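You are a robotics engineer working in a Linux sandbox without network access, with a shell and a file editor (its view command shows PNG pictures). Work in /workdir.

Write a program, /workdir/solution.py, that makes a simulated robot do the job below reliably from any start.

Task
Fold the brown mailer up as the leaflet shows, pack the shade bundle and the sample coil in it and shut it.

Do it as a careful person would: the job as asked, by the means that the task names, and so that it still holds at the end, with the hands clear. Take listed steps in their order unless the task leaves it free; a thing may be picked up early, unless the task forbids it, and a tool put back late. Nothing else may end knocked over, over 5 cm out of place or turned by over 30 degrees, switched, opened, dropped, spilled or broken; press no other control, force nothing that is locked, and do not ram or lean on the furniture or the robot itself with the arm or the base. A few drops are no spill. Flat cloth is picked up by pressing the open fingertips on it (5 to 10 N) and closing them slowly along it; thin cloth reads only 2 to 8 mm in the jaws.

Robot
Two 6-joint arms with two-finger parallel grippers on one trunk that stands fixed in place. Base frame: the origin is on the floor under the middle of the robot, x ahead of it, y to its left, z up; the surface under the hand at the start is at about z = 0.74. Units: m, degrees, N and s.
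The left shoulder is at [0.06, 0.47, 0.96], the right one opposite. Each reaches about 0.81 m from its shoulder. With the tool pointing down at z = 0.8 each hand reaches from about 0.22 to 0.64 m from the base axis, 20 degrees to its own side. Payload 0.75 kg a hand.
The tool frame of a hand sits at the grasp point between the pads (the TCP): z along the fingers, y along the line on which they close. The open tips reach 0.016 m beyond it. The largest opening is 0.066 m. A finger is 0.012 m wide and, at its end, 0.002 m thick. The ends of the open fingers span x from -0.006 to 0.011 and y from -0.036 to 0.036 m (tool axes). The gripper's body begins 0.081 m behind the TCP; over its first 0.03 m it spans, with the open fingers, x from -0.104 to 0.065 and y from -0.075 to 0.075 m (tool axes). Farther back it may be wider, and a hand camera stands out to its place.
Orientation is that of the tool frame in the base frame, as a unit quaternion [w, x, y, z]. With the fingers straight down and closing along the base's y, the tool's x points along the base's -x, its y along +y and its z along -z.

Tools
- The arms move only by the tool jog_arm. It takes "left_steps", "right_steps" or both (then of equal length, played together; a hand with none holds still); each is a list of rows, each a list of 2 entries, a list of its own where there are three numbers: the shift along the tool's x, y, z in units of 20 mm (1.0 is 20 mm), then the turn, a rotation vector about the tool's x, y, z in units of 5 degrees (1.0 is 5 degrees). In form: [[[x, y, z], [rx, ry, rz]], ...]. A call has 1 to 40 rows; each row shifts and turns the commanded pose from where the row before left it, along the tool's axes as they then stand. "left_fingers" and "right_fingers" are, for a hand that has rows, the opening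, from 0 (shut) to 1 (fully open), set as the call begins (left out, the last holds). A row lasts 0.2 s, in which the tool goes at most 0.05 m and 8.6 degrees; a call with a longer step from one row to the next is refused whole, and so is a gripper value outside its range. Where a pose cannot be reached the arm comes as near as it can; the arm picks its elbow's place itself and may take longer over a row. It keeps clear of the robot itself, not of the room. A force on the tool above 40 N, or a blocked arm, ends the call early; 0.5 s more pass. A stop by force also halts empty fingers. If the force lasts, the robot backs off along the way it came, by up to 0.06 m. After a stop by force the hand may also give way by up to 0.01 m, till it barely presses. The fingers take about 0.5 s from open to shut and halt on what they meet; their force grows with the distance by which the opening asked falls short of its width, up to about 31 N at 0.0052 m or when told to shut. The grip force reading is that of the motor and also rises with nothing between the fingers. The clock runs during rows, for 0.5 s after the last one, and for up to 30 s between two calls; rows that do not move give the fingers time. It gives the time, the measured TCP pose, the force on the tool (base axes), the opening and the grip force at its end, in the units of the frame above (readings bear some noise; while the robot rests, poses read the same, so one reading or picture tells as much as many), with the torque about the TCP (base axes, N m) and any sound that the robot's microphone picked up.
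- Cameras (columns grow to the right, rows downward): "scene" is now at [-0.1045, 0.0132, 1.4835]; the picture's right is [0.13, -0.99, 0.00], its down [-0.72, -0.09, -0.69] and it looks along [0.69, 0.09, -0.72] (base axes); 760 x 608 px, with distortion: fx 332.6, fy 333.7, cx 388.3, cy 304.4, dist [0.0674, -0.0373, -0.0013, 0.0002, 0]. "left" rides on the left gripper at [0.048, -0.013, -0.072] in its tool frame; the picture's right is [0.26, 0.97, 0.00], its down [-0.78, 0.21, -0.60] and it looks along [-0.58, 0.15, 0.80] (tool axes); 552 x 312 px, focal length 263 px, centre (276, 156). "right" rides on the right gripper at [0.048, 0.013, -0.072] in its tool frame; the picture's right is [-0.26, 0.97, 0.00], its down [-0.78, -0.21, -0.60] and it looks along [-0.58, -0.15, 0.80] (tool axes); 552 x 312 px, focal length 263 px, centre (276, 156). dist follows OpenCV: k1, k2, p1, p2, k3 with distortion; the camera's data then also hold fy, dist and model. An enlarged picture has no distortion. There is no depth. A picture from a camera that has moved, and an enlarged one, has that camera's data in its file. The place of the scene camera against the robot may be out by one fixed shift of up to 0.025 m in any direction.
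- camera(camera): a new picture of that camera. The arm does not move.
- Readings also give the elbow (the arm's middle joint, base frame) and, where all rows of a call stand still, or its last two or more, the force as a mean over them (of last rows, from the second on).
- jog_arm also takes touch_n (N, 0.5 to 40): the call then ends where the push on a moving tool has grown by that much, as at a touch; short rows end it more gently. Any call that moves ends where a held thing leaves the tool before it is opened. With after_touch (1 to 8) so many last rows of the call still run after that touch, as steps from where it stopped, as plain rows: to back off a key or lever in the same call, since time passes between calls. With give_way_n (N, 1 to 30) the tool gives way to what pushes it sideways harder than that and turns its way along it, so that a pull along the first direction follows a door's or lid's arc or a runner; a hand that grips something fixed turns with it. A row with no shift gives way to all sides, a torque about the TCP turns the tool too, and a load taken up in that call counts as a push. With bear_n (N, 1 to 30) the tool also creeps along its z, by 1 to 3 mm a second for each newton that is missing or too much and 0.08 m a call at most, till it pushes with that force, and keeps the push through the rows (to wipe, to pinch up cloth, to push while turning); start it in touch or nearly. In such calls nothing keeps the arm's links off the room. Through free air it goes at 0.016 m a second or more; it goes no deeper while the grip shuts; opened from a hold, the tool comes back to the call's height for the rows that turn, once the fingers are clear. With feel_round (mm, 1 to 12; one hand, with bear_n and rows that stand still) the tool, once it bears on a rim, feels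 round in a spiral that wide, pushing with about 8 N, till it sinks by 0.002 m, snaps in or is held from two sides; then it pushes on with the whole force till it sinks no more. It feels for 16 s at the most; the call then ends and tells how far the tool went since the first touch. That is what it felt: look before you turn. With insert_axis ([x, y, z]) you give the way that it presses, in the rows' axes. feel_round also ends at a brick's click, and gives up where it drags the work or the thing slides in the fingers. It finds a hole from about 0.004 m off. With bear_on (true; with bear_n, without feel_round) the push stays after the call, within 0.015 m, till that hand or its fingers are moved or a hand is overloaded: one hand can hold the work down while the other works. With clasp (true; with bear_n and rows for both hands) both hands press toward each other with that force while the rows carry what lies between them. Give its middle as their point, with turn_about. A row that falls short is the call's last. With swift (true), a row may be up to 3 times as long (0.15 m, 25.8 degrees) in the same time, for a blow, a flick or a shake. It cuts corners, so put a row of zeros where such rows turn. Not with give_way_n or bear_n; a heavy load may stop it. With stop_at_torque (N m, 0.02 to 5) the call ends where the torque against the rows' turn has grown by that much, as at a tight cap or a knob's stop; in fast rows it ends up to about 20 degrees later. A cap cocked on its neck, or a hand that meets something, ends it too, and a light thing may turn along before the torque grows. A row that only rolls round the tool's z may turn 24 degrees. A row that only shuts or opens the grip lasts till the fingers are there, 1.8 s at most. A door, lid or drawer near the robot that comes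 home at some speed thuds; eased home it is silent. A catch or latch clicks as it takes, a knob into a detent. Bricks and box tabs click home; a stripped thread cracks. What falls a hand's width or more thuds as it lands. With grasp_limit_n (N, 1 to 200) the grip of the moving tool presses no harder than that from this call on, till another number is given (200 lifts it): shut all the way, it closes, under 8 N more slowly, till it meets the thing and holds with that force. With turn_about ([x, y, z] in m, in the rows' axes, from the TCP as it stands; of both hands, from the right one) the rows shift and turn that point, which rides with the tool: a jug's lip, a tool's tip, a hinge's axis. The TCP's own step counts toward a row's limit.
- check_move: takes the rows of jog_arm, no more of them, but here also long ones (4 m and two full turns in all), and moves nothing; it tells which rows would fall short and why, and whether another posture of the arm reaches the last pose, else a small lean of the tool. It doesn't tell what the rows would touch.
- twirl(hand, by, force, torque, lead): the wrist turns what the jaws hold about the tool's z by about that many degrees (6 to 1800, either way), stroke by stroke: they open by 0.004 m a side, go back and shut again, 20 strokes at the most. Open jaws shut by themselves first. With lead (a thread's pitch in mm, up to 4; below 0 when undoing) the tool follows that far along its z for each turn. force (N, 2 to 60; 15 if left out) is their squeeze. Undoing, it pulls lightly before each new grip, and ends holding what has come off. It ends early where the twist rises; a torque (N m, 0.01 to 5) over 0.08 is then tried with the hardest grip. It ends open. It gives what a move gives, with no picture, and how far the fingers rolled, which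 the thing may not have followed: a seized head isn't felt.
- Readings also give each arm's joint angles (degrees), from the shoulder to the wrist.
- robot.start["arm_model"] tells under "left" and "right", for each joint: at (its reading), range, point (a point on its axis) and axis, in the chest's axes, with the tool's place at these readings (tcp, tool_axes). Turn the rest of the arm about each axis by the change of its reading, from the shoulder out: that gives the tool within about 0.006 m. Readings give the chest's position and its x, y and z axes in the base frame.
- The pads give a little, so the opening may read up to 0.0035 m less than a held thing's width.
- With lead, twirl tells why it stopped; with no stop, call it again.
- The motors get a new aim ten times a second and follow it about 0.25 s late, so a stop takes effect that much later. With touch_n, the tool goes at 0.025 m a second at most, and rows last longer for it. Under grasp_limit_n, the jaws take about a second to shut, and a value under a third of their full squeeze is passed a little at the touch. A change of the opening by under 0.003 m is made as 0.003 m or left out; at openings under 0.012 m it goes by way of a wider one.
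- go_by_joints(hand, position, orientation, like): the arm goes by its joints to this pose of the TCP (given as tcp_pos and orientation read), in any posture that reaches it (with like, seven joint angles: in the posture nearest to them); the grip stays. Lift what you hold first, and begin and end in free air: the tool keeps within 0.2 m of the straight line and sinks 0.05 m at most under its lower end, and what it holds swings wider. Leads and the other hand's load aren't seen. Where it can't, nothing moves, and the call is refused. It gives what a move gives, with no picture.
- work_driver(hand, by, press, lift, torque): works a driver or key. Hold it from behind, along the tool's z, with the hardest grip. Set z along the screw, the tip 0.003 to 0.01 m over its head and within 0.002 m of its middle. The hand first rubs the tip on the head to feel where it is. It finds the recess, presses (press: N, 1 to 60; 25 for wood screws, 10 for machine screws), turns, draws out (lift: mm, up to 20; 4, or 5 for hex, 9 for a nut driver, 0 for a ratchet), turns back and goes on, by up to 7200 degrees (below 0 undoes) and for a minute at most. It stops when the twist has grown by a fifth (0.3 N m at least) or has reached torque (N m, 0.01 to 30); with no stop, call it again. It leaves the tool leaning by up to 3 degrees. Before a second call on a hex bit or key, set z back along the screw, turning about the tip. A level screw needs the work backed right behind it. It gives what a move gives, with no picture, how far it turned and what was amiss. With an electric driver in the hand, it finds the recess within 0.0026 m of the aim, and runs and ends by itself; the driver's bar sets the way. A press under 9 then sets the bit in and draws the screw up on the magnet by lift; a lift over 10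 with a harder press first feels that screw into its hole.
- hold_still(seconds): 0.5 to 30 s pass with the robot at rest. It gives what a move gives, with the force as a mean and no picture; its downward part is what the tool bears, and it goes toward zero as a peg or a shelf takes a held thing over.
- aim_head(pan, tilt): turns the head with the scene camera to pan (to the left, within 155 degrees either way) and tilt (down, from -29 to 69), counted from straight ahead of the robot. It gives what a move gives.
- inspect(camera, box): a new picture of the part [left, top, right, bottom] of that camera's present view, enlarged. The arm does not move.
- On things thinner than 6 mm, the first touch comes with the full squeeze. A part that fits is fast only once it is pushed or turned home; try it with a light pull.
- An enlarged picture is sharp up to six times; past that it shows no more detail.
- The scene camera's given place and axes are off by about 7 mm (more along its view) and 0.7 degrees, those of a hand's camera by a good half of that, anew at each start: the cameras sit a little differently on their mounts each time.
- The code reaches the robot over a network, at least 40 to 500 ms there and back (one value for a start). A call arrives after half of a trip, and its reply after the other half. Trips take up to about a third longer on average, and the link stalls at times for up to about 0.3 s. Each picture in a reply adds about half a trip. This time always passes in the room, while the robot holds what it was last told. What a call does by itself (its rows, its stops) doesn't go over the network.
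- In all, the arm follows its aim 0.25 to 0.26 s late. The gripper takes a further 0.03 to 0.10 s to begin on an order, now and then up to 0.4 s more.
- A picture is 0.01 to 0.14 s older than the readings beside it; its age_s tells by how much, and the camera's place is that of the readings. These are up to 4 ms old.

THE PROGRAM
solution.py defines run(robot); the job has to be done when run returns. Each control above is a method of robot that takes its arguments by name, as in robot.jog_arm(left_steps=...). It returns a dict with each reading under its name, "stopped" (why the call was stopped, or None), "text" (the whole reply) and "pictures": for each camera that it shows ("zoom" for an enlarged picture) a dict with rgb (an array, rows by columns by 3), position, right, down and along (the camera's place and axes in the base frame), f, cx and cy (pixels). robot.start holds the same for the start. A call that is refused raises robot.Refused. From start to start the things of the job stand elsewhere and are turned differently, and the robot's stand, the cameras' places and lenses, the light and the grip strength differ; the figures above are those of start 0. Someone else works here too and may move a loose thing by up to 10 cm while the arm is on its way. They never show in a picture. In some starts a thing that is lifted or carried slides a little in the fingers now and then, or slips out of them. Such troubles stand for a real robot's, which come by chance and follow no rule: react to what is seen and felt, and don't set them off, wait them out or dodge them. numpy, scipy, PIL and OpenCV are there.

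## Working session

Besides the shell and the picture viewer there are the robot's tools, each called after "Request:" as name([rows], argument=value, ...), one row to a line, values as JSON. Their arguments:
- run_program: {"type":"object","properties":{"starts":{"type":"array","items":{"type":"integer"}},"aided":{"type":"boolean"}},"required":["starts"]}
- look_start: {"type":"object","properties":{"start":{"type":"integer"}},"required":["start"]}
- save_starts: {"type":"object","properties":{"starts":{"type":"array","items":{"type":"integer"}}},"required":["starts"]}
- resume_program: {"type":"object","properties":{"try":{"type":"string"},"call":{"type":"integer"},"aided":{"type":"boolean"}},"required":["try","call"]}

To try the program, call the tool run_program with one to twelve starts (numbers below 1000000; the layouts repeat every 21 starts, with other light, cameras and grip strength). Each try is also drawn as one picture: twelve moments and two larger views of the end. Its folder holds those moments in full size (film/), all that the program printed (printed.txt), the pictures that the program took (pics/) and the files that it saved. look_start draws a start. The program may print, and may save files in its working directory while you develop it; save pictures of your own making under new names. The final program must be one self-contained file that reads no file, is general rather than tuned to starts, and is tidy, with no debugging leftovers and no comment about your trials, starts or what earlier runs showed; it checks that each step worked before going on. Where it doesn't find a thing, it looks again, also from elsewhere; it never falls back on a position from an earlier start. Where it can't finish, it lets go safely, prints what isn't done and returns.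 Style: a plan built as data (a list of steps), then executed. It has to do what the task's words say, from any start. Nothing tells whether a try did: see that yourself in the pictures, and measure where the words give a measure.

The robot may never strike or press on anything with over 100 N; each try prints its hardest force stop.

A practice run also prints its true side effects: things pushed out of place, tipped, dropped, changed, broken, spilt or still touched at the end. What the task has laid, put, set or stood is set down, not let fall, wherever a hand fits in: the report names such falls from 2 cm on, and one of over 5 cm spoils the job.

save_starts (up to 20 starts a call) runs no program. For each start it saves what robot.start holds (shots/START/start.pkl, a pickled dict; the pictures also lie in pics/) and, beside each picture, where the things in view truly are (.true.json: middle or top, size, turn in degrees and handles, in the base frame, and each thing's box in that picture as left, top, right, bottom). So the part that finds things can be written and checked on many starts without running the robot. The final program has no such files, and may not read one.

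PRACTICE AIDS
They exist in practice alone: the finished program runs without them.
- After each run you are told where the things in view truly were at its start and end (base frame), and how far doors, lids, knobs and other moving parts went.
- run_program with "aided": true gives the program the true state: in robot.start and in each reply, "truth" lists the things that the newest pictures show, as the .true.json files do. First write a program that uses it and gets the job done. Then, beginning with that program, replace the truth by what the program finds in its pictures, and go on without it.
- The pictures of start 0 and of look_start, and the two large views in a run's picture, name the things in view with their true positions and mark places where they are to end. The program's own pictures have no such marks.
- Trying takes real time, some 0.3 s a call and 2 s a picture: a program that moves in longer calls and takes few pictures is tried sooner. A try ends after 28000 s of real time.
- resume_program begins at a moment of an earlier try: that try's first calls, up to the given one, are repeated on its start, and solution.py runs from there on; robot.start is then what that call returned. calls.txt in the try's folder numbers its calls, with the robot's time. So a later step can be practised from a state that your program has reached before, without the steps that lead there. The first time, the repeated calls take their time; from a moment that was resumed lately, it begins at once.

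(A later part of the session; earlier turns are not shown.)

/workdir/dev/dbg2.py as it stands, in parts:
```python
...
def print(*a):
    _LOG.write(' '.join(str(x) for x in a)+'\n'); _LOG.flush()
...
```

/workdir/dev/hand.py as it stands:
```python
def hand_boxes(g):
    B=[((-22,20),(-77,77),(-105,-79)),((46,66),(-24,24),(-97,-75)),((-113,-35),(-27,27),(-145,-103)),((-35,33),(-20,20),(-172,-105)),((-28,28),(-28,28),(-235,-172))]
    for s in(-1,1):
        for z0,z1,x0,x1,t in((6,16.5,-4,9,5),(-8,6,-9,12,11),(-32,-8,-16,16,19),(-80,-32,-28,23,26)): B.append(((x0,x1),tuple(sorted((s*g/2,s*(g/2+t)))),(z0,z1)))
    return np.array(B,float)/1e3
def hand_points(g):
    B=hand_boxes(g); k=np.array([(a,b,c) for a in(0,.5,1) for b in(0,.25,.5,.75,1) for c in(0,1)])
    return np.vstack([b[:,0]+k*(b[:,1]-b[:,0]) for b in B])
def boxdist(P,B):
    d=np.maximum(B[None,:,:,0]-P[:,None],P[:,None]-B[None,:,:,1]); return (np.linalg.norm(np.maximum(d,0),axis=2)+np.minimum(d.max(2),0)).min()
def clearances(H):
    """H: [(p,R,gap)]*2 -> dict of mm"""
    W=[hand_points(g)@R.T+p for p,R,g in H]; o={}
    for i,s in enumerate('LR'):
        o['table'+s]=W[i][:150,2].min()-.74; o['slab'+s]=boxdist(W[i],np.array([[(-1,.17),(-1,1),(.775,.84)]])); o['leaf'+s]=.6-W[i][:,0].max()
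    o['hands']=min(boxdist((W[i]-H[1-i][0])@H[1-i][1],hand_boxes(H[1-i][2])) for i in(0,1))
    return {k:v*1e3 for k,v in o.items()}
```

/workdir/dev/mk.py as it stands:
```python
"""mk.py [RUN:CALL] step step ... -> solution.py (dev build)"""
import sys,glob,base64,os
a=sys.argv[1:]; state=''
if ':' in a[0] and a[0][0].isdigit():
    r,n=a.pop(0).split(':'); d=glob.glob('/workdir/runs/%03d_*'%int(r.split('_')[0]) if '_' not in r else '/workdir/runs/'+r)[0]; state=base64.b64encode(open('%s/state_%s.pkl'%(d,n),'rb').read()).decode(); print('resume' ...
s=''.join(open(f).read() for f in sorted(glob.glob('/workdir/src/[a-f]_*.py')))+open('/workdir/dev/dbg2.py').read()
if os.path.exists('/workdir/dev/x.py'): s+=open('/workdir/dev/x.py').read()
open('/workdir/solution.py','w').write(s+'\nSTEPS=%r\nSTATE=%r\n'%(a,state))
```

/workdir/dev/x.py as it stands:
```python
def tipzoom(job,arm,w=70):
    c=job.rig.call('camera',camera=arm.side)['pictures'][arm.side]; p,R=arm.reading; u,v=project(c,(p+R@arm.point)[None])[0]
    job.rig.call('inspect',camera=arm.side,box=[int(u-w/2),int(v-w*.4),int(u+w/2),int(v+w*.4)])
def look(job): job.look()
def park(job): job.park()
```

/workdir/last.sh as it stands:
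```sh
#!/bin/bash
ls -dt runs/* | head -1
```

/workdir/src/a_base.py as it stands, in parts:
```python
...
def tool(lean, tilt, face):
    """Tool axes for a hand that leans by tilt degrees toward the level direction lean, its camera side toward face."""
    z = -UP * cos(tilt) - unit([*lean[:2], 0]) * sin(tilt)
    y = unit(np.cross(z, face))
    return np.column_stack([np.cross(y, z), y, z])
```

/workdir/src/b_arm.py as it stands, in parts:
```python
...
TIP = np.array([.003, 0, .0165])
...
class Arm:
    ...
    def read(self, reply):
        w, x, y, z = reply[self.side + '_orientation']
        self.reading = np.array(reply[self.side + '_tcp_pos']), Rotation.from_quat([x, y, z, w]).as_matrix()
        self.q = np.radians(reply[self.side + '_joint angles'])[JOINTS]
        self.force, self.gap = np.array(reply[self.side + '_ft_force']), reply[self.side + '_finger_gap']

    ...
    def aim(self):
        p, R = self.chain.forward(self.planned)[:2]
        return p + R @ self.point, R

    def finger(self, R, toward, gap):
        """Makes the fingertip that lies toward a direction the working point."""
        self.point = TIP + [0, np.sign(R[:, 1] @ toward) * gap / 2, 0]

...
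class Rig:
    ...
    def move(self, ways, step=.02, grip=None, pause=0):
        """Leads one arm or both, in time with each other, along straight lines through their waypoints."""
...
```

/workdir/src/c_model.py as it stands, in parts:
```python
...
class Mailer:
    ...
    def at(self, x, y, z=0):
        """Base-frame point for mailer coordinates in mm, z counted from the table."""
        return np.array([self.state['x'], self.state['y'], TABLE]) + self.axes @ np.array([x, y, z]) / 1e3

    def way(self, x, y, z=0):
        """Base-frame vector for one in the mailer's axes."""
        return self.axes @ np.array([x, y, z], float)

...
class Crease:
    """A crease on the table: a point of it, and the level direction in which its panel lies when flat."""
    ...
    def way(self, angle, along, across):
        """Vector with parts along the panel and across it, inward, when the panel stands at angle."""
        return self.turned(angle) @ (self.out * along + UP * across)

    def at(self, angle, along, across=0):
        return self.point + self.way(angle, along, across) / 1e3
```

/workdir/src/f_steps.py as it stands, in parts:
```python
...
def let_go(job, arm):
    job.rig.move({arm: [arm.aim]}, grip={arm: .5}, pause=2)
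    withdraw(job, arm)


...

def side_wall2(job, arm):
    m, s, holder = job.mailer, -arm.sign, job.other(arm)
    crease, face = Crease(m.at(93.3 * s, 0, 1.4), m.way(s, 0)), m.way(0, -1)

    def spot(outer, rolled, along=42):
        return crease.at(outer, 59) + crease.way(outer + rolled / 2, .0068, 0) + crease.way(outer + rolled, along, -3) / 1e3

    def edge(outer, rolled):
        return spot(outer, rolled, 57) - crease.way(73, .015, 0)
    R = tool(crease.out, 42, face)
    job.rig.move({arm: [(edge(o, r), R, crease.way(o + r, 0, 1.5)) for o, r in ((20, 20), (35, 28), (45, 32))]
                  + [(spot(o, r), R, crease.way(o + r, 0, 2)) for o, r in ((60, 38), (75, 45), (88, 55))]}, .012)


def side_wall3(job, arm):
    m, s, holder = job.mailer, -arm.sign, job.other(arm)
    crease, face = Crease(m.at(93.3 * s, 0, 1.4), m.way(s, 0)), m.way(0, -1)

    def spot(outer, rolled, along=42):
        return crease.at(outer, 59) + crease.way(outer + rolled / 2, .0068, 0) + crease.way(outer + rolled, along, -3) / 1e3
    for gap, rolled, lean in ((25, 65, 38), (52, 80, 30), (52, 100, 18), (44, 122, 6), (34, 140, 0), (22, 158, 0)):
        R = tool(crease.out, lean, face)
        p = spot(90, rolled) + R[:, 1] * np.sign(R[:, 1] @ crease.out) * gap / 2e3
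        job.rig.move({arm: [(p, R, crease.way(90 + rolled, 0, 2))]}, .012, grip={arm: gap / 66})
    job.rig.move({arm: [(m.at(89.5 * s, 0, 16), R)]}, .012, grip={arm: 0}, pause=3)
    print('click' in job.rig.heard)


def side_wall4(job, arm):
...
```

```bash
cd /workdir; cat dev/dbg2.py dev/fake.py; cat src/d_see.py; ls runs/048_start2 runs/048_start2/pics | tail -40; tail -40 runs/048_start2/log.txt
```

```text
import pickle,base64,traceback,copy
np.set_printoptions(precision=1,suppress=True,linewidth=200)
_LOG=globals().get('LOGFILE') or open('log.txt','w')
def print(*a):
    _LOG.write(' '.join(str(x) for x in a)+'\n'); _LOG.flush()
NAMES={'front':'front wall','back':'back wall','lid':'lid','tuck':'tuck flap'}; SHORT={'front':'F','back':'B','lid':'Lid','tuck':'T'}
for _s in SIDES:
    for _a,_b,_k in(('front ear','front ear','fe'),('back ear','back ear','be'),('outer','outer wall','o'),('top','wall top','t'),('inner','inner wall','i'),('wing','lid wing','w')):
        NAMES[_s+' '+_a]=_s+' '+_b; SHORT[_s+' '+_a]=_s[0].upper()+_k
def true_mailer(r,m):
    T={t['name']:t for t in r.get('truth',[])}; m=m or Mailer(0,0,0); c={}
    for k,n in NAMES.items():
        if 'brown mailer '+n in T: c[k]=T['brown mailer '+n]['now']
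    if 'brown mailer' in T:
        b=T['brown mailer']; c.update(x=b['centre'][0],y=b['centre'][1],yaw=b['yaw'],tilt=b['tilt'])
        if 'brown mailer right outer wall' in T and 'brown mailer left outer wall' in T:
            d=np.subtract(T['brown mailer right outer wall']['pivot'],T['brown mailer left outer wall']['pivot']); c['yaw']=np.degrees(np.arctan2(d[1],d[0]))
    return m.changed(c)
def show(m): return 'M(%.0f,%.0f,%.1f%s) '%(m['x']*1e3,m['y']*1e3,m['yaw'],' t%.0f'%m['tilt'] if m.state.get('tilt') else '')+' '.join('%s=%.0f'%(k,m[n]) for n,k in SHORT.items() if abs(m[n])>.9)
REC=[]
_call=Rig.call
def call(self,name,**k):
    r=_call(self,name,**k); self.n=getattr(self,'n',0)+1; self.last=r
    self.true=true_mailer(r,getattr(self,'true',None)) if 'truth' in r else getattr(self,'true',None)
    if name=='jog_arm':
        for a in self.arms.values():
            rr=k.get(a.side+'_steps')
            if rr: REC.append((self.n,a.side,a.planned-a.bias,a.q,a.drift,a.chain.weight(a.planned),a.push,sum(np.abs(x).max()<1e-6 for x in rr),len(rr),a.force,a.chain.inverse(*a.command,a.q)))
    snd=[l for l in r['text'].split('\n') if l and not l.startswith(('left_','right_','time_s','chest','head pan','taken','left joints','right joints','stops so far')) and 'times; it has' not in l]
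    if snd and name not in('camera','inspect'): print('  [%d]'%self.n,' | '.join(snd)[:200])
    if name=='jog_arm' and getattr(self,'verbose',0):
        m=self.true or self.job.mailer; o=''
        for a in self.arms.values():
            if a.side+'_steps' in k: o+='%s %s e%s F%s '%(a.side[0],((a.tip-m.at(0,0))@m.axes*1e3).round().astype(int),((a.tip-a.aim[0])@m.axes*1e3).round().astype(int),(a.force@m.axes).round().astype(int))
        print('[%d]'%self.n,' '.join(o.split()),show(m))
    return r
Rig.call=call
_move=Rig.move
def move(self,ways,step=.02,grip=None,pause=0):
    if getattr(self,'verbose',0)<2: return _move(self,ways,step,grip,pause)
    for i in range(min(len(w) for w in ways.values())): _move(self,{a:[w[i]] for a,w in ways.items()},step,grip if i==0 else None)
Rig.move=move
def snap(job,w=150,at=(0,20,30)):
    c=job.scene; u,v=project(c,job.mailer.at(*at)[None])[0]
    return job.rig.call('inspect',camera='scene',box=[int(u-w/2),int(v-w*.4),int(u+w/2),int(v+w*.4)])
class AidedJob(Job):
    doubt=.0005
    def look(self):
        self.scene=self.rig.call('camera',camera='scene')['pictures']['scene'] if not hasattr(self,'scene') else self.scene
        if self.mailer: snap(self,230)
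        self.mailer=self.rig.true; print('[%d] look'%self.rig.n,show(self.mailer))
def begin(job):
    job.park(); job.rig.anchor(job.left); job.rig.anchor(job.right); job.rig.call('aim_head',pan=0,tilt=55); job.look()
def save(job,i):
    robot=job.rig.robot; job.rig.robot=None; shots=job.__dict__.pop('shots',None); last=job.rig.__dict__.pop('last',None)
    if shots: pickle.dump([(s.arm.side,s.picture.camera,s.reading,s.q) for s in shots],open('shots.pkl','wb'))
    plain=lambda o,skip:{k:v for k,v in vars(o).items() if k not in skip}
    d=dict(job=plain(job,('rig','left','right','mailer')),mailer=job.mailer and job.mailer.state,true=job.rig.true and job.rig.true.state,n=job.rig.n,arms={s:plain(a,('chain',)) for s,a in job.rig.arms.items()},chains={s:vars(a.chain) for s,a in job.rig.arms.items()})
    d['job']={k:({**v,'rgb':None} if k=='scene' else v) for k,v in d['job'].items()}
    pickle.dump(d,open('state_%s.pkl'%i,'wb')); job.rig.robot=robot
def load(job,d):
    vars(job).update(d['job']); job.mailer=Mailer(0,0,0,d['mailer']); job.rig.n=d['n']; job.rig.true=d['true'] and Mailer(0,0,0,d['true'])
    for s,a in job.rig.arms.items(): vars(a).update(d['arms'][s]); vars(a.chain).update(d['chains'][s])
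def run(robot):
    job=AidedJob(robot); job.rig.job=job; job.rig.n=0; job.rig.true=None
    if STATE: load(job,pickle.loads(base64.b64decode(STATE)))
    try:
        for s in STEPS:
            job.rig.verbose=s.count('!'); s=s.strip('!'); print('==',s); eval(s if '(' in s else s+'(job)',{**globals(),'job':job}); save(job,job.rig.n); print('   saved',job.rig.n)
    except Exception: print(traceback.format_exc()[-700:])
    pickle.dump(REC,open('rec.pkl','wb'))
    if not hasattr(robot,'fake'): robot.aim_head(pan=150,tilt=0); robot.camera(camera='scene')
"""runs solution.py (dev build) on a kinematic stand-in; prints clearances per step. args: start [state changes as python dict]"""
import sys,os,pickle
os.makedirs('/tmp/fake',exist_ok=True); os.chdir('/tmp/fake'); LOGFILE=sys.stdout
exec(compile(open('/workdir/solution.py').read(),'solution.py','exec')); exec(open('/workdir/dev/hand.py').read())
S=pickle.load(open('/workdir/shots/%s/start.pkl'%sys.argv[1],'rb'))
class Fake:
    fake=1; start=S
    class Refused(Exception): pass
    def __getattr__(self,n): return lambda **k:{'text':'','stopped':None,'pictures':{'scene':S['pictures']['scene']}}
TR={}; MIN={}; CARDCHK=len(sys.argv)>2
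GRID={n:np.vstack([RIMS[n][1],np.array([(x,y,0) for x in np.arange(-220,220,8.) for y in np.arange(-110,265,8.) if cv2.pointPolygonTest(np.array(PANELS[n][3],np.float32),(x,y),False)>0]).reshape(-1,3)/1e3]) for n in PANELS}
_row=Arm.row
def row(self,q,push):
    r=_row(self,q,push); TR.setdefault(self.side,[]).append(q)
    return r
Arm.row=row
def play(self,rows,grip,pause=0):
    for a,own in rows.items():
        for r in a.steps(own):
            if np.linalg.norm(r[0])>2.5 or np.linalg.norm(r[1])>1.72: print('LONG ROW',a.side,r)
    for a,g in grip.items(): a.opening=g; a.gap=g*.066
    self.n+=1
    for i in range(max(1,*[len(r) for r in rows.values()])):
        Q={s:(TR[s][min(i,len(TR[s])-1)] if TR.get(s) else a.planned) for s,a in self.arms.items()}
        c=clearances([(*a.chain.forward(Q[s])[:2],a.opening*66) for s,a in self.arms.items()])
        for s,a in self.arms.items():
            c['J5'+s[0]]=np.degrees(Q[s][4]); m=np.degrees(np.minimum(Q[s]-a.chain.limits[:,0],a.chain.limits[:,1]-Q[s])); c['lim%d'%(m.argmin()+1)+s[0]]=m.min()
        m=self.job.mailer
        if m and CARDCHK:
            for name,(R,t) in m.frames().items():
                P=GRID[name]@R.T+t
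                for s,a in self.arms.items():
                    p,Rt=a.chain.forward(Q[s])[:2]; c['~'+SHORT.get(name,name)+'_'+s[0]]=1e3*boxdist((P-p)@Rt,hand_boxes(a.opening*66))
        for k,v in c.items():
            if v<MIN.get(k,(1e9,))[0]: MIN[k]=(v,self.n)
    for a in self.arms.values(): a.q=a.planned-a.bias; a.reading=a.chain.forward(a.q)[:2]
    TR.clear()
Rig.play=play
def save(job,i):
    print('   ',' '.join('%s=%.0f@%d'%(k,*v) for k,v in sorted(MIN.items()) if v[0]<(40 if k=='hands' else 10 if k[0]=='~' else 25))); MIN.clear()
def look(self):
    if self.mailer is None:
        import glob,json; T=json.load(open(glob.glob('/workdir/shots/%s/**/*scene.true.json'%sys.argv[1],recursive=True)[0]))['things']; self.mailer=true_mailer({'truth':T},None)
    self.scene=S['pictures']['scene']
AidedJob.look=look; Job.shoot=lambda s,a:None; snap=lambda *a,**k:None
fit_hands=lambda shots,m,d:(m,{s:(np.zeros(6),)*3 for s in SIDES},[0])
def assume(job,**k): job.mailer=job.mailer.changed({n.replace('_',' '):v for n,v in k.items()})
run(Fake())
# ---------------------------------------------------------------- seeing


def project(camera, points):
    d = points - camera['position']
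    z = np.maximum(d @ camera['along'], .01)
    x, y = d @ camera['right'] / z, d @ camera['down'] / z
    if 'dist' in camera:
        k1, k2, p1, p2, k3 = camera['dist']
        r = np.minimum(x * x + y * y, 2.5)
        s = 1 + r * (k1 + r * (k2 + r * k3))
        x, y = x * s + 2 * p1 * x * y + p2 * (r + 2 * x * x), y * s + p1 * (r + 2 * y * y) + 2 * p2 * x * y
    return np.stack([camera['cx'] + camera['f'] * x, camera['cy'] + camera.get('fy', camera['f']) * y], -1)


def moved(camera, position, R):
    """The camera at another place, turned by R."""
    return {**camera, 'position': position, **{k: R @ camera[k] for k in ('right', 'down', 'along')}}


def sample(image, uv):
    uv = uv.astype(np.float32)
    return cv2.remap(image, uv[..., 0], uv[..., 1], cv2.INTER_LINEAR)


def find_edges(inside, clear, points, normals, reach):
    """Strength and place of the steepest fall of the image inside along each normal, within reach pixels."""
    k = np.arange(-reach - 3, reach + 4)
    uv = points[:, None] + normals[:, None] * k[None, :, None]
    v, ok = sample(inside, uv), sample(clear, uv) > .99
    fall = (v[:, :-6] + v[:, 1:-5] + v[:, 2:-4] - v[:, 4:-2] - v[:, 5:-1] - v[:, 6:]) / 3 * (ok[:, :-6] & ok[:, 6:])
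    rows, best = np.arange(len(points)), np.argmax(fall * (1 - .4 * np.abs(k[3:-3]) / reach), 1)
    middle = np.clip(best, 1, 2 * reach - 1)
    a, b, c = (fall[rows, middle + j] for j in (-1, 0, 1))
    offset = middle - reach + np.clip((c - a) / (2 * (2 * b - a - c) + 1e-6), -1, 1)
    return fall[rows, best], points + normals * offset[:, None]


class Picture:
    """A picture with its camera, how warm its colours are, and where the robot's dark parts do not hide the view."""

    def __init__(self, camera):
        self.camera = camera
        self.rgb = cv2.GaussianBlur(camera['rgb'].astype(np.float32), (0, 0), .8) + 3
        self.warm = np.log(self.rgb[..., 0] / self.rgb[..., 2])
        light = self.rgb.max(2)
        self.light = light / np.percentile(light, 75)
        dark = (self.light < .58) & (self.warm < np.percentile(self.warm[self.light > .7], 10) + .35)
        dark = cv2.morphologyEx(dark.astype(np.uint8), cv2.MORPH_OPEN, np.ones((7, 7)))
        self.clear = 1 - cv2.dilate(dark, np.ones((5, 5))).astype(np.float32)


def rim_points(spacing):
    """For each panel its corners, points along its rim, and steps of 1 mm outward from those."""
    rims = {}
    for name, (_, _, _, outline) in PANELS.items():
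        corners = np.array(outline, float)
        sign = np.sign(np.sum(corners[:, 0] * np.roll(corners[:, 1], -1) - corners[:, 1] * np.roll(corners[:, 0], -1)))
        points, outward = [], []
        for a, b in zip(corners, np.roll(corners, -1, 0)):
            n = int(round(np.linalg.norm(b - a) / spacing))
            points += [a + (b - a) * (k + .5) / n for k in range(n)]
            outward += [sign * unit([b[1] - a[1], a[0] - b[0]])] * n
        rims[name] = [np.pad(np.array(v), ((0, 0), (0, 1))) / 1e3 for v in (corners, points, outward)]
    return rims


RIMS = rim_points(5)


def faces(mailer, eye):
    """Corners of each panel, all rim points, and points 1 mm outside those, on the faces that look toward eye."""
    corners, points, beyond = [], [], []
    for name, (R, t) in mailer.frames().items():
        c, p, n = RIMS[name]
        t = t + R[:, 2] * CARD / 2 * np.sign((eye - t - R @ c[0]) @ R[:, 2])
        corners.append(c @ R.T + t)
        points.append(p @ R.T + t)
        beyond.append((p + n) @ R.T + t)
    return corners, np.vstack(points), np.vstack(beyond)


def silhouette(corners, camera):
    mask = np.zeros(camera['rgb'].shape[:2], np.uint8)
    for c in corners:
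        cv2.fillPoly(mask, [np.round(np.clip(project(camera, c), -3e3, 3e3) * 8).astype(np.int32)], 1, shift=3)
    return mask


def match_outline(mailer, picture, camera, reach):
    """Which rim points of the mailer have an edge from card to table near them, where it is, and its normal."""
    corners, points, beyond = faces(mailer, camera['position'])
    uv = project(camera, points)
    normals = project(camera, beyond) - uv
    normals /= np.linalg.norm(normals, axis=1)[:, None] + 1e-9
    outer = ~sample(silhouette(corners, camera), uv[:, None] + normals[:, None] * np.array([[2.5], [5]])).any(1)
    strength, found = find_edges(picture.warm, picture.clear, uv, normals, reach)
    good = outer & (strength > .2) & ((points - camera['position']) @ camera['along'] > .03)
    return good, found[good], normals[good]


def finger_rim():
    """Points on the outline of the open fingertips in tool axes, steps along it, and its sense."""
    a, b, k = np.array([8.2, 33.2, 16.6]), np.array([-1.9, 33, 16.4]), np.linspace(.15, .85, 6)[:, None]
    ways = np.array([[-.19, -.47, 1], b - a, [-.36, .1, -1]])
    points = np.vstack([a - (1 - k) * 12 * ways[0], a + k * ways[1], b + k * 12 * ways[2]]) / 1e3
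    steps = np.repeat([unit(w) / 1e3 for w in ways], 6, 0)
    return np.vstack([points * [1, -1, 1], points]), np.vstack([steps * [1, -1, 1], steps]), np.repeat([1, -1], 18)[:, None]


def finger_shift(picture, reading):
    """By how much the open fingertips seem shifted in a hand camera's picture, in tool axes."""
    points, steps, sense = finger_rim()
    dark, shift = np.clip((.75 - picture.light) / .4, 0, 1), np.zeros(3)

    def seen(change):
        return project(picture.camera, (points + change) @ reading[1].T + reading[0])
    for reach in (30, 20, 12, 8, 5, 3, 3):
        normals = (seen(shift + steps) - seen(shift))[:, ::-1] * [1, -1] * sense
        normals /= np.linalg.norm(normals, axis=1)[:, None]
        strength, found = find_edges(dark, np.ones_like(dark), seen(shift), normals, reach)
        shift = least_squares(lambda s: np.r_[((seen(s) - found) * normals).sum(1)[strength > .3], s / .01],
                              shift, loss='cauchy', f_scale=reach / 3, x_scale=.001).x
    return shift


class HandShot:
    """A hand camera's picture with the arm's readings at that time."""

    def __init__(self, arm, camera):
        self.arm, self.picture, self.reading, self.q = arm, Picture(camera), arm.reading, arm.q

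    def camera(self, bias, shift, tilt):
        """The camera's true place, given the joints' offsets and the shift and tilt of its mount."""
        (p0, R0), (p, R) = self.reading, self.arm.corrected(self.reading, self.q, bias)
        camera, change = self.picture.camera, R @ turn(tilt) @ R0.T
        return moved(camera, p + R @ TIP + change @ (camera['position'] - p0 - R0 @ (TIP + shift)), change)


def fit_hands(shots, blank, doubt):
    """Finds the flat blank's place and each arm's joint offsets and camera mount from the hands' pictures of it."""
    shift = {side: np.median([finger_shift(s.picture, s.reading) for s in shots if s.arm.side == side], 0) for side in SIDES}
    spread = np.r_[doubt, doubt, 150 * doubt, np.tile(np.radians([1, 1, 1.5, 2, 2, 3.5, .4, .4, .4]), 2)]

    def unpack(x):
        own = dict(zip(SIDES, (x * spread)[3:].reshape(2, 9)))
        place = {k: blank[k] + d for k, d in zip(('x', 'y', 'yaw'), x * spread)}
        return blank.changed(place), {side: (own[side][:6], shift[side], own[side][6:]) for side in SIDES}

    def misses(x):
        mailer, hands = unpack(x)
        points = faces(mailer, UP * 2)[1]
        return np.concatenate([((project(s.camera(*hands[s.arm.side]), points[good]) - found) * normals).sum(1)
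                               for s, (good, found, normals) in zip(shots, matches)])
    x = np.zeros(len(spread))
    for reach in (60, 45, 30, 20, 12, 8, 5, 4):
        mailer, hands = unpack(x)
        matches = [match_outline(mailer, s.picture, s.camera(*hands[s.arm.side]), reach) for s in shots]
        x = robust_fit(misses, x, reach / 4, reach)
    return *unpack(x), np.abs(misses(x))


def robust_fit(misses, x, scale, prior, rounds=2):
    """Gauss-Newton steps on misses(x) that heed misses far over scale little; prior draws x toward zero."""
    for _ in range(rounds):
        r = misses(x)
        J = np.column_stack([(misses(x + d) - r) / 1e-3 for d in np.eye(len(x)) * 1e-3])
        for _ in range(4):
            weight = 1 / (1 + (r / scale) ** 2)
            step = -np.linalg.solve(J.T * weight @ J + prior ** 2 * np.eye(len(x)), J.T * weight @ r + prior ** 2 * x)
            x, r = x + step, r + J @ step
    return x


calls.txt
film
film.png
log.txt
pics
printed.txt
rec.pkl
solution.py
state_107.pkl
state_109.pkl
state_110.pkl
state_111.pkl
state_116.pkl
state_117.pkl
state_125.pkl
state_126.pkl
state_132.pkl
state_138.pkl
state_145.pkl
state_146.pkl
state_148.pkl
state_149.pkl
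state_98.pkl
state_99.pkl

runs/048_start2/pics:
127_zoom.json
127_zoom.png
134_zoom.json
134_zoom.png
148_zoom.json
148_zoom.png
154_zoom.json
154_zoom.png
164_zoom.json
164_zoom.png
186_zoom.json
186_zoom.png
189_zoom.json
189_zoom.png
   saved 125
== look
[126] look M(368,3,-88.8) F=88 B=57 Lid=-19 T=2 Lfe=84 Lbe=77 Rfe=84 Rbe=78
   saved 126
== side_wall(job,job.right)
[127] r [236 0 67] e[ 1 0 -3] F[-2 3 -3] M(368,3,-88.8) F=88 B=57 Lid=-19 T=2 Lfe=84 Lbe=77 Rfe=84 Rbe=78
[128] l [-44 -51 66] e[-1 -2 -2] F[-1 -1 -4] r [233 3 3] e[0 0 0] F[ 1 -3 2] M(365,0,-88.8 t16) F=74 B=57 Lid=-19 T=2 Lfe=84 Lbe=77 Rfe=84 Rbe=78
[129] r [214 3 1] e[ 5 2 -2] F[ 4 -3 3] M(367,2,-88.8 t16) F=74 B=57 Lid=-19 T=2 Lfe=84 Lbe=77 Rfe=84 Rbe=78
[130] l [-42 -54 37] e[-4 1 -1] F[-4 0 5] r [211 3 10] e[ 5 4 -2] F[ 3 1 -4] M(370,4,-89.1) F=89 B=58 Lid=-19 T=2 Lfe=84 Lbe=77 Rfe=84 Rbe=78 Ro=7 Rt=5 Ri=5
[131] l [-42 -54 37] e[-4 1 -1] F[-2 -2 12] M(370,4,-89.1) F=89 B=58 Lid=-19 T=2 Lfe=84 Lbe=77 Rfe=84 Rbe=78 Ro=7 Rt=5 Ri=5
[132] l [-43 -54 37] e[-4 3 -1] F[-2 3 10] M(370,4,-89.1) F=88 B=58 Lid=-19 T=2 Lfe=84 Lbe=77 Rfe=84 Rbe=78 Ro=7 Rt=5 Ri=5
   saved 132
== side_wall2(job,job.right)
[133] r [198 2 44] e[ 1 1 -1] F[ 2 -1 -4] M(369,4,-89.4) F=88 B=58 Lid=-19 T=2 Lfe=84 Lbe=77 Rfe=84 Rbe=78 Ro=18 Rt=10 Ri=10
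[134] r [172 1 75] e[1 1 0] F[ 2 -1 -2] M(369,4,-89.1) F=88 B=58 Lid=-19 T=2 Lfe=84 Lbe=77 Rfe=84 Rbe=78 Ro=32 Rt=16 Ri=14
[135] r [150 -1 88] e[ 0 0 -1] F[ 2 0 -2] M(369,4,-89.1) F=88 B=58 Lid=-19 T=2 Lfe=84 Lbe=77 Rfe=84 Rbe=78 Ro=49 Rt=12 Ri=9
[136] r [121 -2 100] e[-1 -2 -2] F[ 3 -4 0] M(369,4,-89.1) F=88 B=58 Lid=-19 T=2 Lfe=84 Lbe=77 Rfe=87 Rbe=78 Ro=68 Rt=10 Ri=7
[137] r [ 90 -4 100] e[ 0 -3 -3] F[ 4 -5 1] M(369,4,-89.1) F=88 B=58 Lid=-19 T=2 Lfe=83 Lbe=77 Rfe=89 Rbe=88 Ro=87 Rt=9 Ri=6
[138] r [65 0 90] e[ 3 0 -4] F[ 6 -5 2] M(368,4,-89.1) F=88 B=58 Lid=-19 T=2 Lfe=83 Lbe=77 Rfe=90 Rbe=91 Ro=90 Rt=34 Ri=12
   saved 138
== side_wall3(job,job.right)
[139] r [60 0 81] e[-3 0 2] F[ 2 -3 4] M(368,4,-89.1) F=88 B=58 Lid=-19 T=2 Lfe=83 Lbe=77 Rfe=89 Rbe=90 Ro=87 Rt=61 Ri=12
[140] r [58 0 77] e[-14 -1 15] F[-1 -3 12] M(368,4,-89.1) F=88 B=58 Lid=-19 T=2 Lfe=83 Lbe=77 Rfe=88 Rbe=81 Ro=77 Rt=70 Ri=35
[141] r [55 -1 69] e[-17 -1 17] F[-2 -2 14] M(368,4,-89.1) F=88 B=59 Lid=-19 T=2 Lfe=83 Lbe=77 Rfe=88 Rbe=83 Ro=79 Rt=57 Ri=59
[142] r [56 -1 59] e[-17 -1 17] F[-3 -2 14] M(368,4,-89.1) F=88 B=58 Lid=-19 T=2 Lfe=83 Lbe=77 Rfe=89 Rbe=86 Ro=84 Rt=34 Ri=97
[143] r [61 -1 48] e[-14 -1 15] F[-3 -1 15] M(368,3,-88.8) F=88 B=59 Lid=-19 T=2 Lfe=83 Lbe=77 Rfe=89 Rbe=89 Ro=89 Rt=47 Ri=106
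[144] r [66 -1 46] e[-14 0 22] F[-4 -2 26] M(368,4,-88.8) F=88 B=59 Lid=-19 T=2 Lfe=83 Lbe=77 Rfe=89 Rbe=90 Ro=89 Rt=56 Ri=97
[145] r [77 0 46] e[-14 3 30] F[ 0 -3 22] M(369,5,-87.8) F=88 B=60 Lid=-19 T=2 Lfe=83 Lbe=77 Rfe=89 Rbe=90 Ro=89 Rt=61 Ri=93
False
   saved 145
== look
[146] look M(369,5,-87.8) F=88 B=60 Lid=-19 T=2 Lfe=83 Lbe=77 Rfe=89 Rbe=90 Ro=89 Rt=61 Ri=92
   saved 146
== side_wall4(job,job.right)
[147] r [60 -1 47] e[-27 -2 31] F[-9 0 19] M(365,1,-87.9) F=88 B=60 Lid=-19 T=2 Lfe=83 Lbe=77 Rfe=89 Rbe=89 Ro=88 Rt=62 Ri=90
[148] r [ 67 21 139] e[ 1 0 -1] F[ 1 1 -3] M(351,-20,-91.6 t11) F=88 B=61 Lid=-19 T=2 Lfe=83 Lbe=77 Lo=11 Rfe=85 Rbe=79 Ro=50 Rt=36 Ri=56
   saved 148
== look
[149] look M(352,-17,-91.5 t8) F=89 B=61 Lid=-19 T=2 Lfe=83 Lbe=77 Lo=8 Rfe=85 Rbe=78 Ro=49 Rt=36 Ri=56
   saved 149
```

View /workdir/runs/048_start2/pics/186_zoom.png

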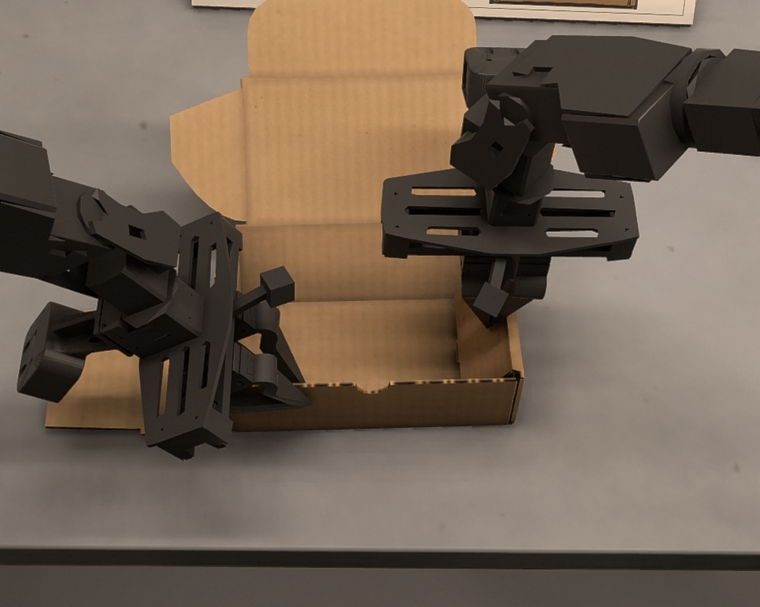

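View /workdir/runs/048_start2/film.png

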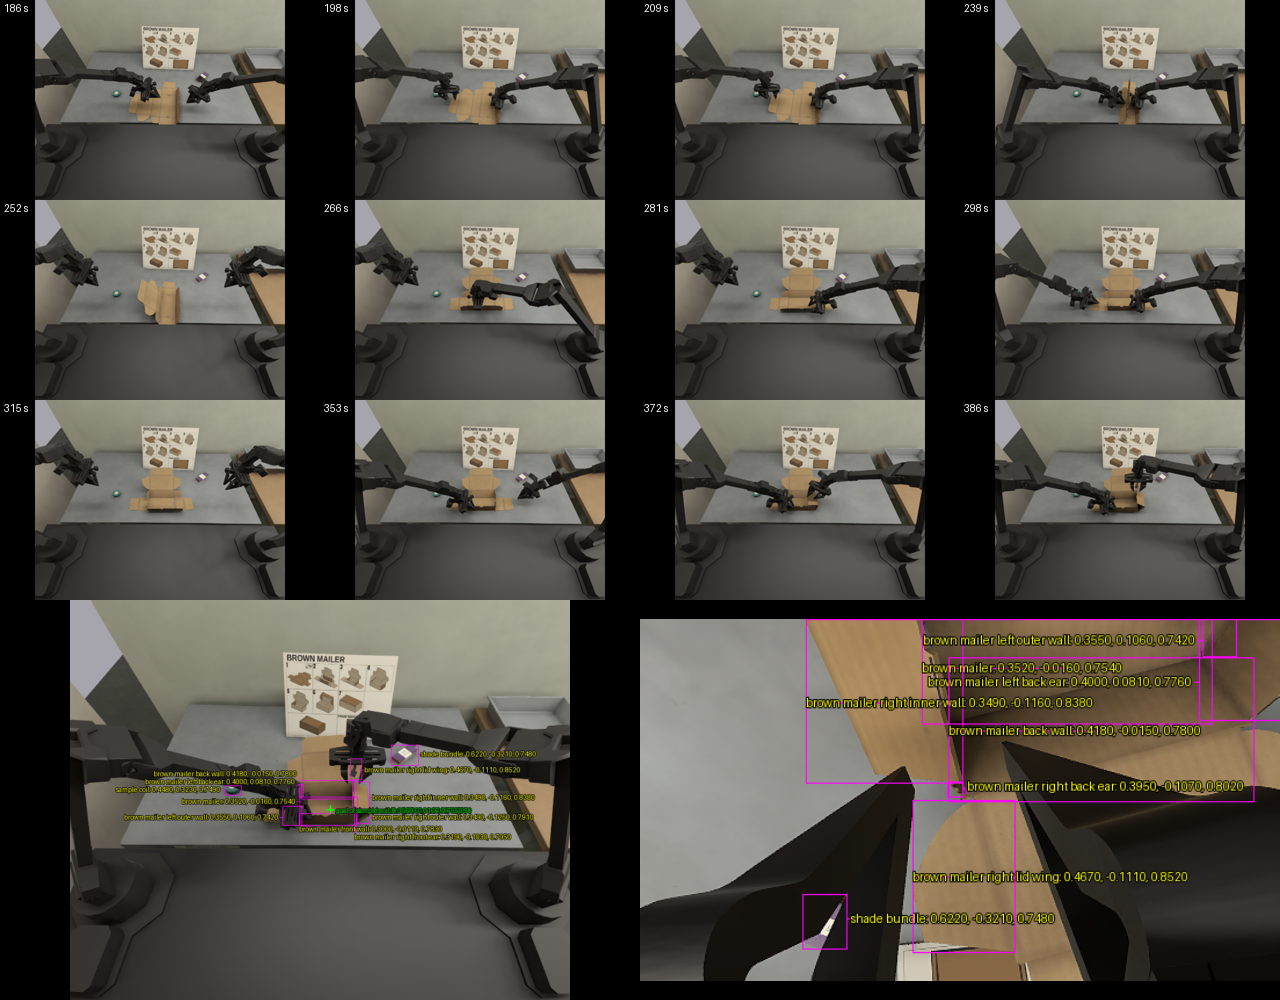

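```bash
cd /workdir; python3 - <<'E'
import re
s=open('src/f_steps.py').read()
i=s.index('def side_wall2'); 
s=s[:i]+'''def side_wall2(job, arm):
    m, s = job.mailer, -arm.sign
    crease, face = Crease(m.at(93.3 * s, 0, 1.4), m.way(s, 0)), m.way(0, -1)

    def spot(outer, rolled, along=42):
        return crease.at(outer, 59) + crease.way(outer + rolled / 2, .0068, 0) + crease.way(outer + rolled, along, -3) / 1e3
    R = tool(crease.out, 42, face)
    job.rig.move({arm: [(spot(o, r, 57) - crease.way(73, .015, 0), R, crease.way(o + r, 0, 1.5)) for o, r in ((20, 20), (35, 28), (45, 32))]}, .012)
    for outer, rolled, gap, lean in ((60, 38, 16, 42), (72, 44, 36, 42), (84, 52, 56, 40), (90, 66, 64, 35), (90, 84, 64, 28),
                                     (90, 103, 58, 18), (90, 122, 48, 8), (90, 140, 39, 0), (90, 158, 29, 0)):
        R = tool(crease.out, lean, face)
        arm.finger(R, -crease.out, gap / 1e3)
        job.rig.move({arm: [(spot(outer, rolled, 40), R, crease.way(outer + rolled, 0, 2.5))]}, .012, grip={arm: gap / 66})


def side_wall3(job, arm):
    m, s = job.mailer, -arm.sign
    R, arm.point, job.rig.heard = arm.aim[1], TIP, ''
    job.rig.move({arm: [(m.at(88 * s, 0, 20), R)]}, .012, grip={arm: .25})
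    job.rig.move({arm: [(m.at(89.5 * s, 0, 17), R)]}, .012, grip={arm: 0}, pause=3)
    print('click' in job.rig.heard, arm.gap)


def side_wall4(job, arm):
    let_go(job, arm)


'''
open('src/f_steps.py','w').write(s)
E
python3 dev/mk.py 48:132 'side_wall2(job,job.right)!' look 'side_wall3(job,job.right)!' look 'side_wall4(job,job.right)!' look; grep -n "" runs/048_start2/calls.txt | sed -n '125,140p'
```

```text
resume runs/048_start2 132
125:125 348.8 s jog_arm
126:126 349.2 s inspect
127:127 353.2 s jog_arm
128:128 355.0 s jog_arm
129:129 356.3 s jog_arm
130:130 357.6 s jog_arm
131:131 359.3 s jog_arm
132:132 360.4 s jog_arm
133:133 361.9 s jog_arm
134:134 363.6 s jog_arm
135:135 365.2 s jog_arm
136:136 366.7 s jog_arm
137:137 368.2 s jog_arm
138:138 369.8 s jog_arm
139:139 371.1 s jog_arm
140:140 372.4 s jog_arm
```

Request:
resume_program(try="runs/048_start2", call=132, aided=true)

```text
start 2: the program ran to its end; ended at 386 s after 17 calls; force stops 0; side effects: mailer front is still touched; picture: runs/049_start2/film.png
truly, at the start (base frame, m): brown mailer middle [0.341, -0.035, 0.741], turned -90.0 degrees; shade bundle middle [0.622, -0.321, 0.748], turned -50.0 degrees; brown mailer inside top [0.345, -0.035, 0.743], turned -90.0 degrees; sample coil middle [0.448, 0.323, 0.749], turned 30.0 degrees; brown mailer right inner wall middle [0.342, -0.223, 0.741], turned to -0.0 degrees (shut 90.0, open 0.0); brown mailer right wall top middle [0.342, -0.191, 0.741], turned to -0.0 degrees (shut 90.0, open 0.0); brown mailer right outer wall middle [0.342, -0.158, 0.741], turned to -0.0 degrees (shut 90.0, open 0.0); brown mailer right back ear middle [0.421, -0.147, 0.741], turned to 0.0 degrees (shut 90.0, open 0.0);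 brown mailer left wall top middle [0.341, 0.121, 0.741], turned to -0.0 degrees (shut 90.0, open 0.0); brown mailer right front ear middle [0.262, -0.147, 0.741], turned to -0.0 degrees (shut 90.0, open 0.0); brown mailer left inner wall middle [0.341, 0.153, 0.741], turned to -0.0 degrees (shut 90.0, open 0.0); brown mailer left outer wall middle [0.341, 0.088, 0.741], turned to -0.0 degrees (shut 90.0, open 0.0); brown mailer left front ear middle [0.262, 0.077, 0.741], turned to -0.0 degrees (shut 90.0, open 0.0); brown mailer left back ear middle [0.421, 0.078, 0.741], turned to 0.0 degrees (shut 90.0, open 0.0); brown mailer right lid wing middle [0.502, -0.138, 0.741], turned to 0.0 degrees (shut 90.0, open 0.0); brown mailer back wall middle [0.423, -0.035, 0.741], turned to -0.0 degrees (shut 90.0, open 0.0)
truly, at the end (base frame, m): brown mailer middle [0.367, 0.003, 0.741], turned -89.0 degrees; shade bundle middle [0.622, -0.321, 0.748], turned -50.0 degrees; brown mailer inside top [0.371, 0.003, 0.743], turned -89.0 degrees; sample coil middle [0.448, 0.323, 0.749], turned 30.0 degrees; brown mailer front wall middle [0.314, 0.002, 0.771], turned to 88.3 degrees (shut 90.0, open 0.0); brown mailer right inner wall middle [0.369, -0.103, 0.809], turned to 64.0 degrees (shut 90.0, open 0.0); brown mailer left outer wall middle [0.365, 0.126, 0.742], turned to 0.7 degrees (shut 90.0, open 0.0); brown mailer left back ear middle [0.411, 0.099, 0.777], turned to 76.7 degrees (shut 90.0, open 0.0); brown mailer right wall top middle [0.369, -0.128, 0.791], turned to 34.3 degrees (shut 90.0, open 0.0); brown mailer left wall top middle [0.364, 0.159, 0.742], turned to -0.0 degrees (shut 90.0, open 0.0); brown mailer right back ear middle [0.414, -0.091, 0.777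], turned to 78.1 degrees (shut 90.0, open 0.0); brown mailer right front ear middle [0.338, -0.089, 0.77], turned to 84.9 degrees (shut 90.0, open 0.0); brown mailer back wall middle [0.433, 0.004, 0.767], turned to 60.7 degrees (shut 90.0, open 0.0); brown mailer right outer wall middle [0.369, -0.109, 0.765], turned to 51.0 degrees (shut 90.0, open 0.0); brown mailer right lid wing middle [0.486, -0.098, 0.827], turned to 0.1 degrees (shut 90.0, open 0.0); brown mailer left inner wall middle [0.364, 0.191, 0.743], turned to -0.0 degrees (shut 90.0, open 0.0)
truly, parts that move: brown mailer right inner wall turns from 90 (shut) to 0 (open) degrees: -0 at the start, -0 to 114 on the way, 64 at the end; brown mailer right wall top turns from 90 (shut) to 0 (open) degrees: -0 at the start, -0 to 67.6 on the way, 34.3 at the end; brown mailer right outer wall turns from 90 (shut) to 0 (open) degrees: -0 at the start, -0 to 90.5 on the way, 51 at the end; brown mailer right back ear turns from 90 (shut) to 0 (open) degrees: 0 at the start, -1 to 151.2 on the way, 78.1 at the end; brown mailer left wall top turns from 90 (shut) to 0 (open) degrees: -0 at the start, -0 to -0 on the way, -0 at the end; brown mailer right front ear turns from 90 (shut) to 0 (open) degrees: -0 at the start, -0.9 to 161.1 on the way, 84.9 at the end; brown mailer left inner wall turns from 90 (shut) to 0 (open) degrees: -0 at the start, -0 to -0 on the way, -0 at the end; brown mailer left outer wall turns from 90 (shut) to 0 (open) degrees: -0 at the start, -0 to 0.8 on the way, 0.7 at the end
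```

```bash
cd /workdir; cat $(./last.sh)/log.txt
```

```text
== side_wall2(job,job.right)
[133] r [151 -1 88] e[ 0 0 -1] F[ 2 1 -3] M(369,4,-89.1) F=88 B=58 Lid=-19 T=2 Lfe=84 Lbe=77 Rfe=84 Rbe=78 Ro=49 Rt=11 Ri=10
[134] r [121 -3 99] e[-2 -3 -1] F[ 3 -4 2] M(369,4,-89.1) F=88 B=58 Lid=-19 T=2 Lfe=84 Lbe=77 Rfe=87 Rbe=78 Ro=70 Rt=7 Ri=6
[135] r [97 -4 99] e[-1 -4 -2] F[ 5 -4 2] M(369,4,-89.1) F=88 B=58 Lid=-19 T=2 Lfe=84 Lbe=77 Rfe=89 Rbe=86 Ro=85 Rt=6 Ri=6
[136] r [73 -2 95] e[ 1 -1 -1] F[ 5 -4 2] M(369,4,-89.1) F=88 B=58 Lid=-19 T=2 Lfe=84 Lbe=77 Rfe=90 Rbe=91 Ro=90 Rt=21 Ri=13
[137] r [57 -2 83] e[ 1 -1 -2] F[ 5 -4 3] M(369,4,-89.1) F=88 B=58 Lid=-19 T=2 Lfe=83 Lbe=77 Rfe=90 Rbe=92 Ro=90 Rt=48 Ri=13
[138] r [52 -2 70] e[ 1 -1 -3] F[ 5 -4 4] M(369,4,-89.1) F=88 B=58 Lid=-19 T=2 Lfe=83 Lbe=77 Rfe=90 Rbe=94 Ro=90 Rt=64 Ri=16
[139] r [51 -1 57] e[ 2 0 -1] F[ 5 -4 5] M(369,4,-89.1) F=88 B=58 Lid=-19 T=2 Lfe=83 Lbe=77 Rfe=90 Rbe=96 Ro=90 Rt=68 Ri=33
[140] r [54 -1 44] e[ 2 0 -1] F[ 4 -4 4] M(369,4,-89.1) F=88 B=59 Lid=-19 T=2 Lfe=83 Lbe=77 Rfe=90 Rbe=94 Ro=90 Rt=61 Ri=62
[141] r [61 0 33] e[ 1 1 -1] F[ 4 -4 4] M(369,4,-89.1) F=88 B=59 Lid=-19 T=2 Lfe=83 Lbe=77 Rfe=89 Rbe=89 Ro=88 Rt=60 Ri=80
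[142] r [68 1 28] e[-2 1 2] F[-5 1 6] M(368,4,-89.1) F=88 B=59 Lid=-19 T=2 Lfe=83 Lbe=77 Rfe=89 Rbe=90 Ro=89 Rt=56 Ri=97
   saved 142
== look
[143] look M(368,4,-89.1) F=88 B=59 Lid=-19 T=2 Lfe=83 Lbe=77 Rfe=89 Rbe=90 Ro=89 Rt=55 Ri=98
   saved 143
== side_wall3(job,job.right)
[144] r [85 1 26] e[-3 1 6] F[-1 1 11] M(368,4,-88.8) F=88 B=60 Lid=-19 T=2 Lfe=83 Lbe=77 Rfe=89 Rbe=90 Ro=90 Rt=54 Ri=109
[145] r [86 1 25] e[-3 2 8] F[ 0 -1 17] M(368,4,-88.8) F=88 B=60 Lid=-19 T=2 Lfe=83 Lbe=77 Rfe=90 Rbe=90 Ro=90 Rt=53 Ri=114
False 0.0162
   saved 145
== look
[146] look M(368,4,-88.8) F=88 B=60 Lid=-19 T=2 Lfe=83 Lbe=77 Rfe=90 Rbe=90 Ro=90 Rt=53 Ri=114
   saved 146
== side_wall4(job,job.right)
[147] r [85 0 26] e[-4 1 9] F[ 0 -1 1] M(368,4,-88.8) F=88 B=61 Lid=-19 T=2 Lfe=83 Lbe=77 Rfe=89 Rbe=89 Ro=89 Rt=49 Ri=105
[148] r [ 90 -1 137] e[ 2 -2 -3] F[ 1 -1 -2] M(367,3,-89.1) F=88 B=61 Lid=-19 T=2 Lfe=83 Lbe=77 Rfe=85 Rbe=78 Ro=51 Rt=34 Ri=64
   saved 148
== look
[149] look M(367,3,-89.1) F=88 B=61 Lid=-19 T=2 Lfe=83 Lbe=77 Rfe=85 Rbe=78 Ro=51 Rt=34 Ri=64
   saved 149
```

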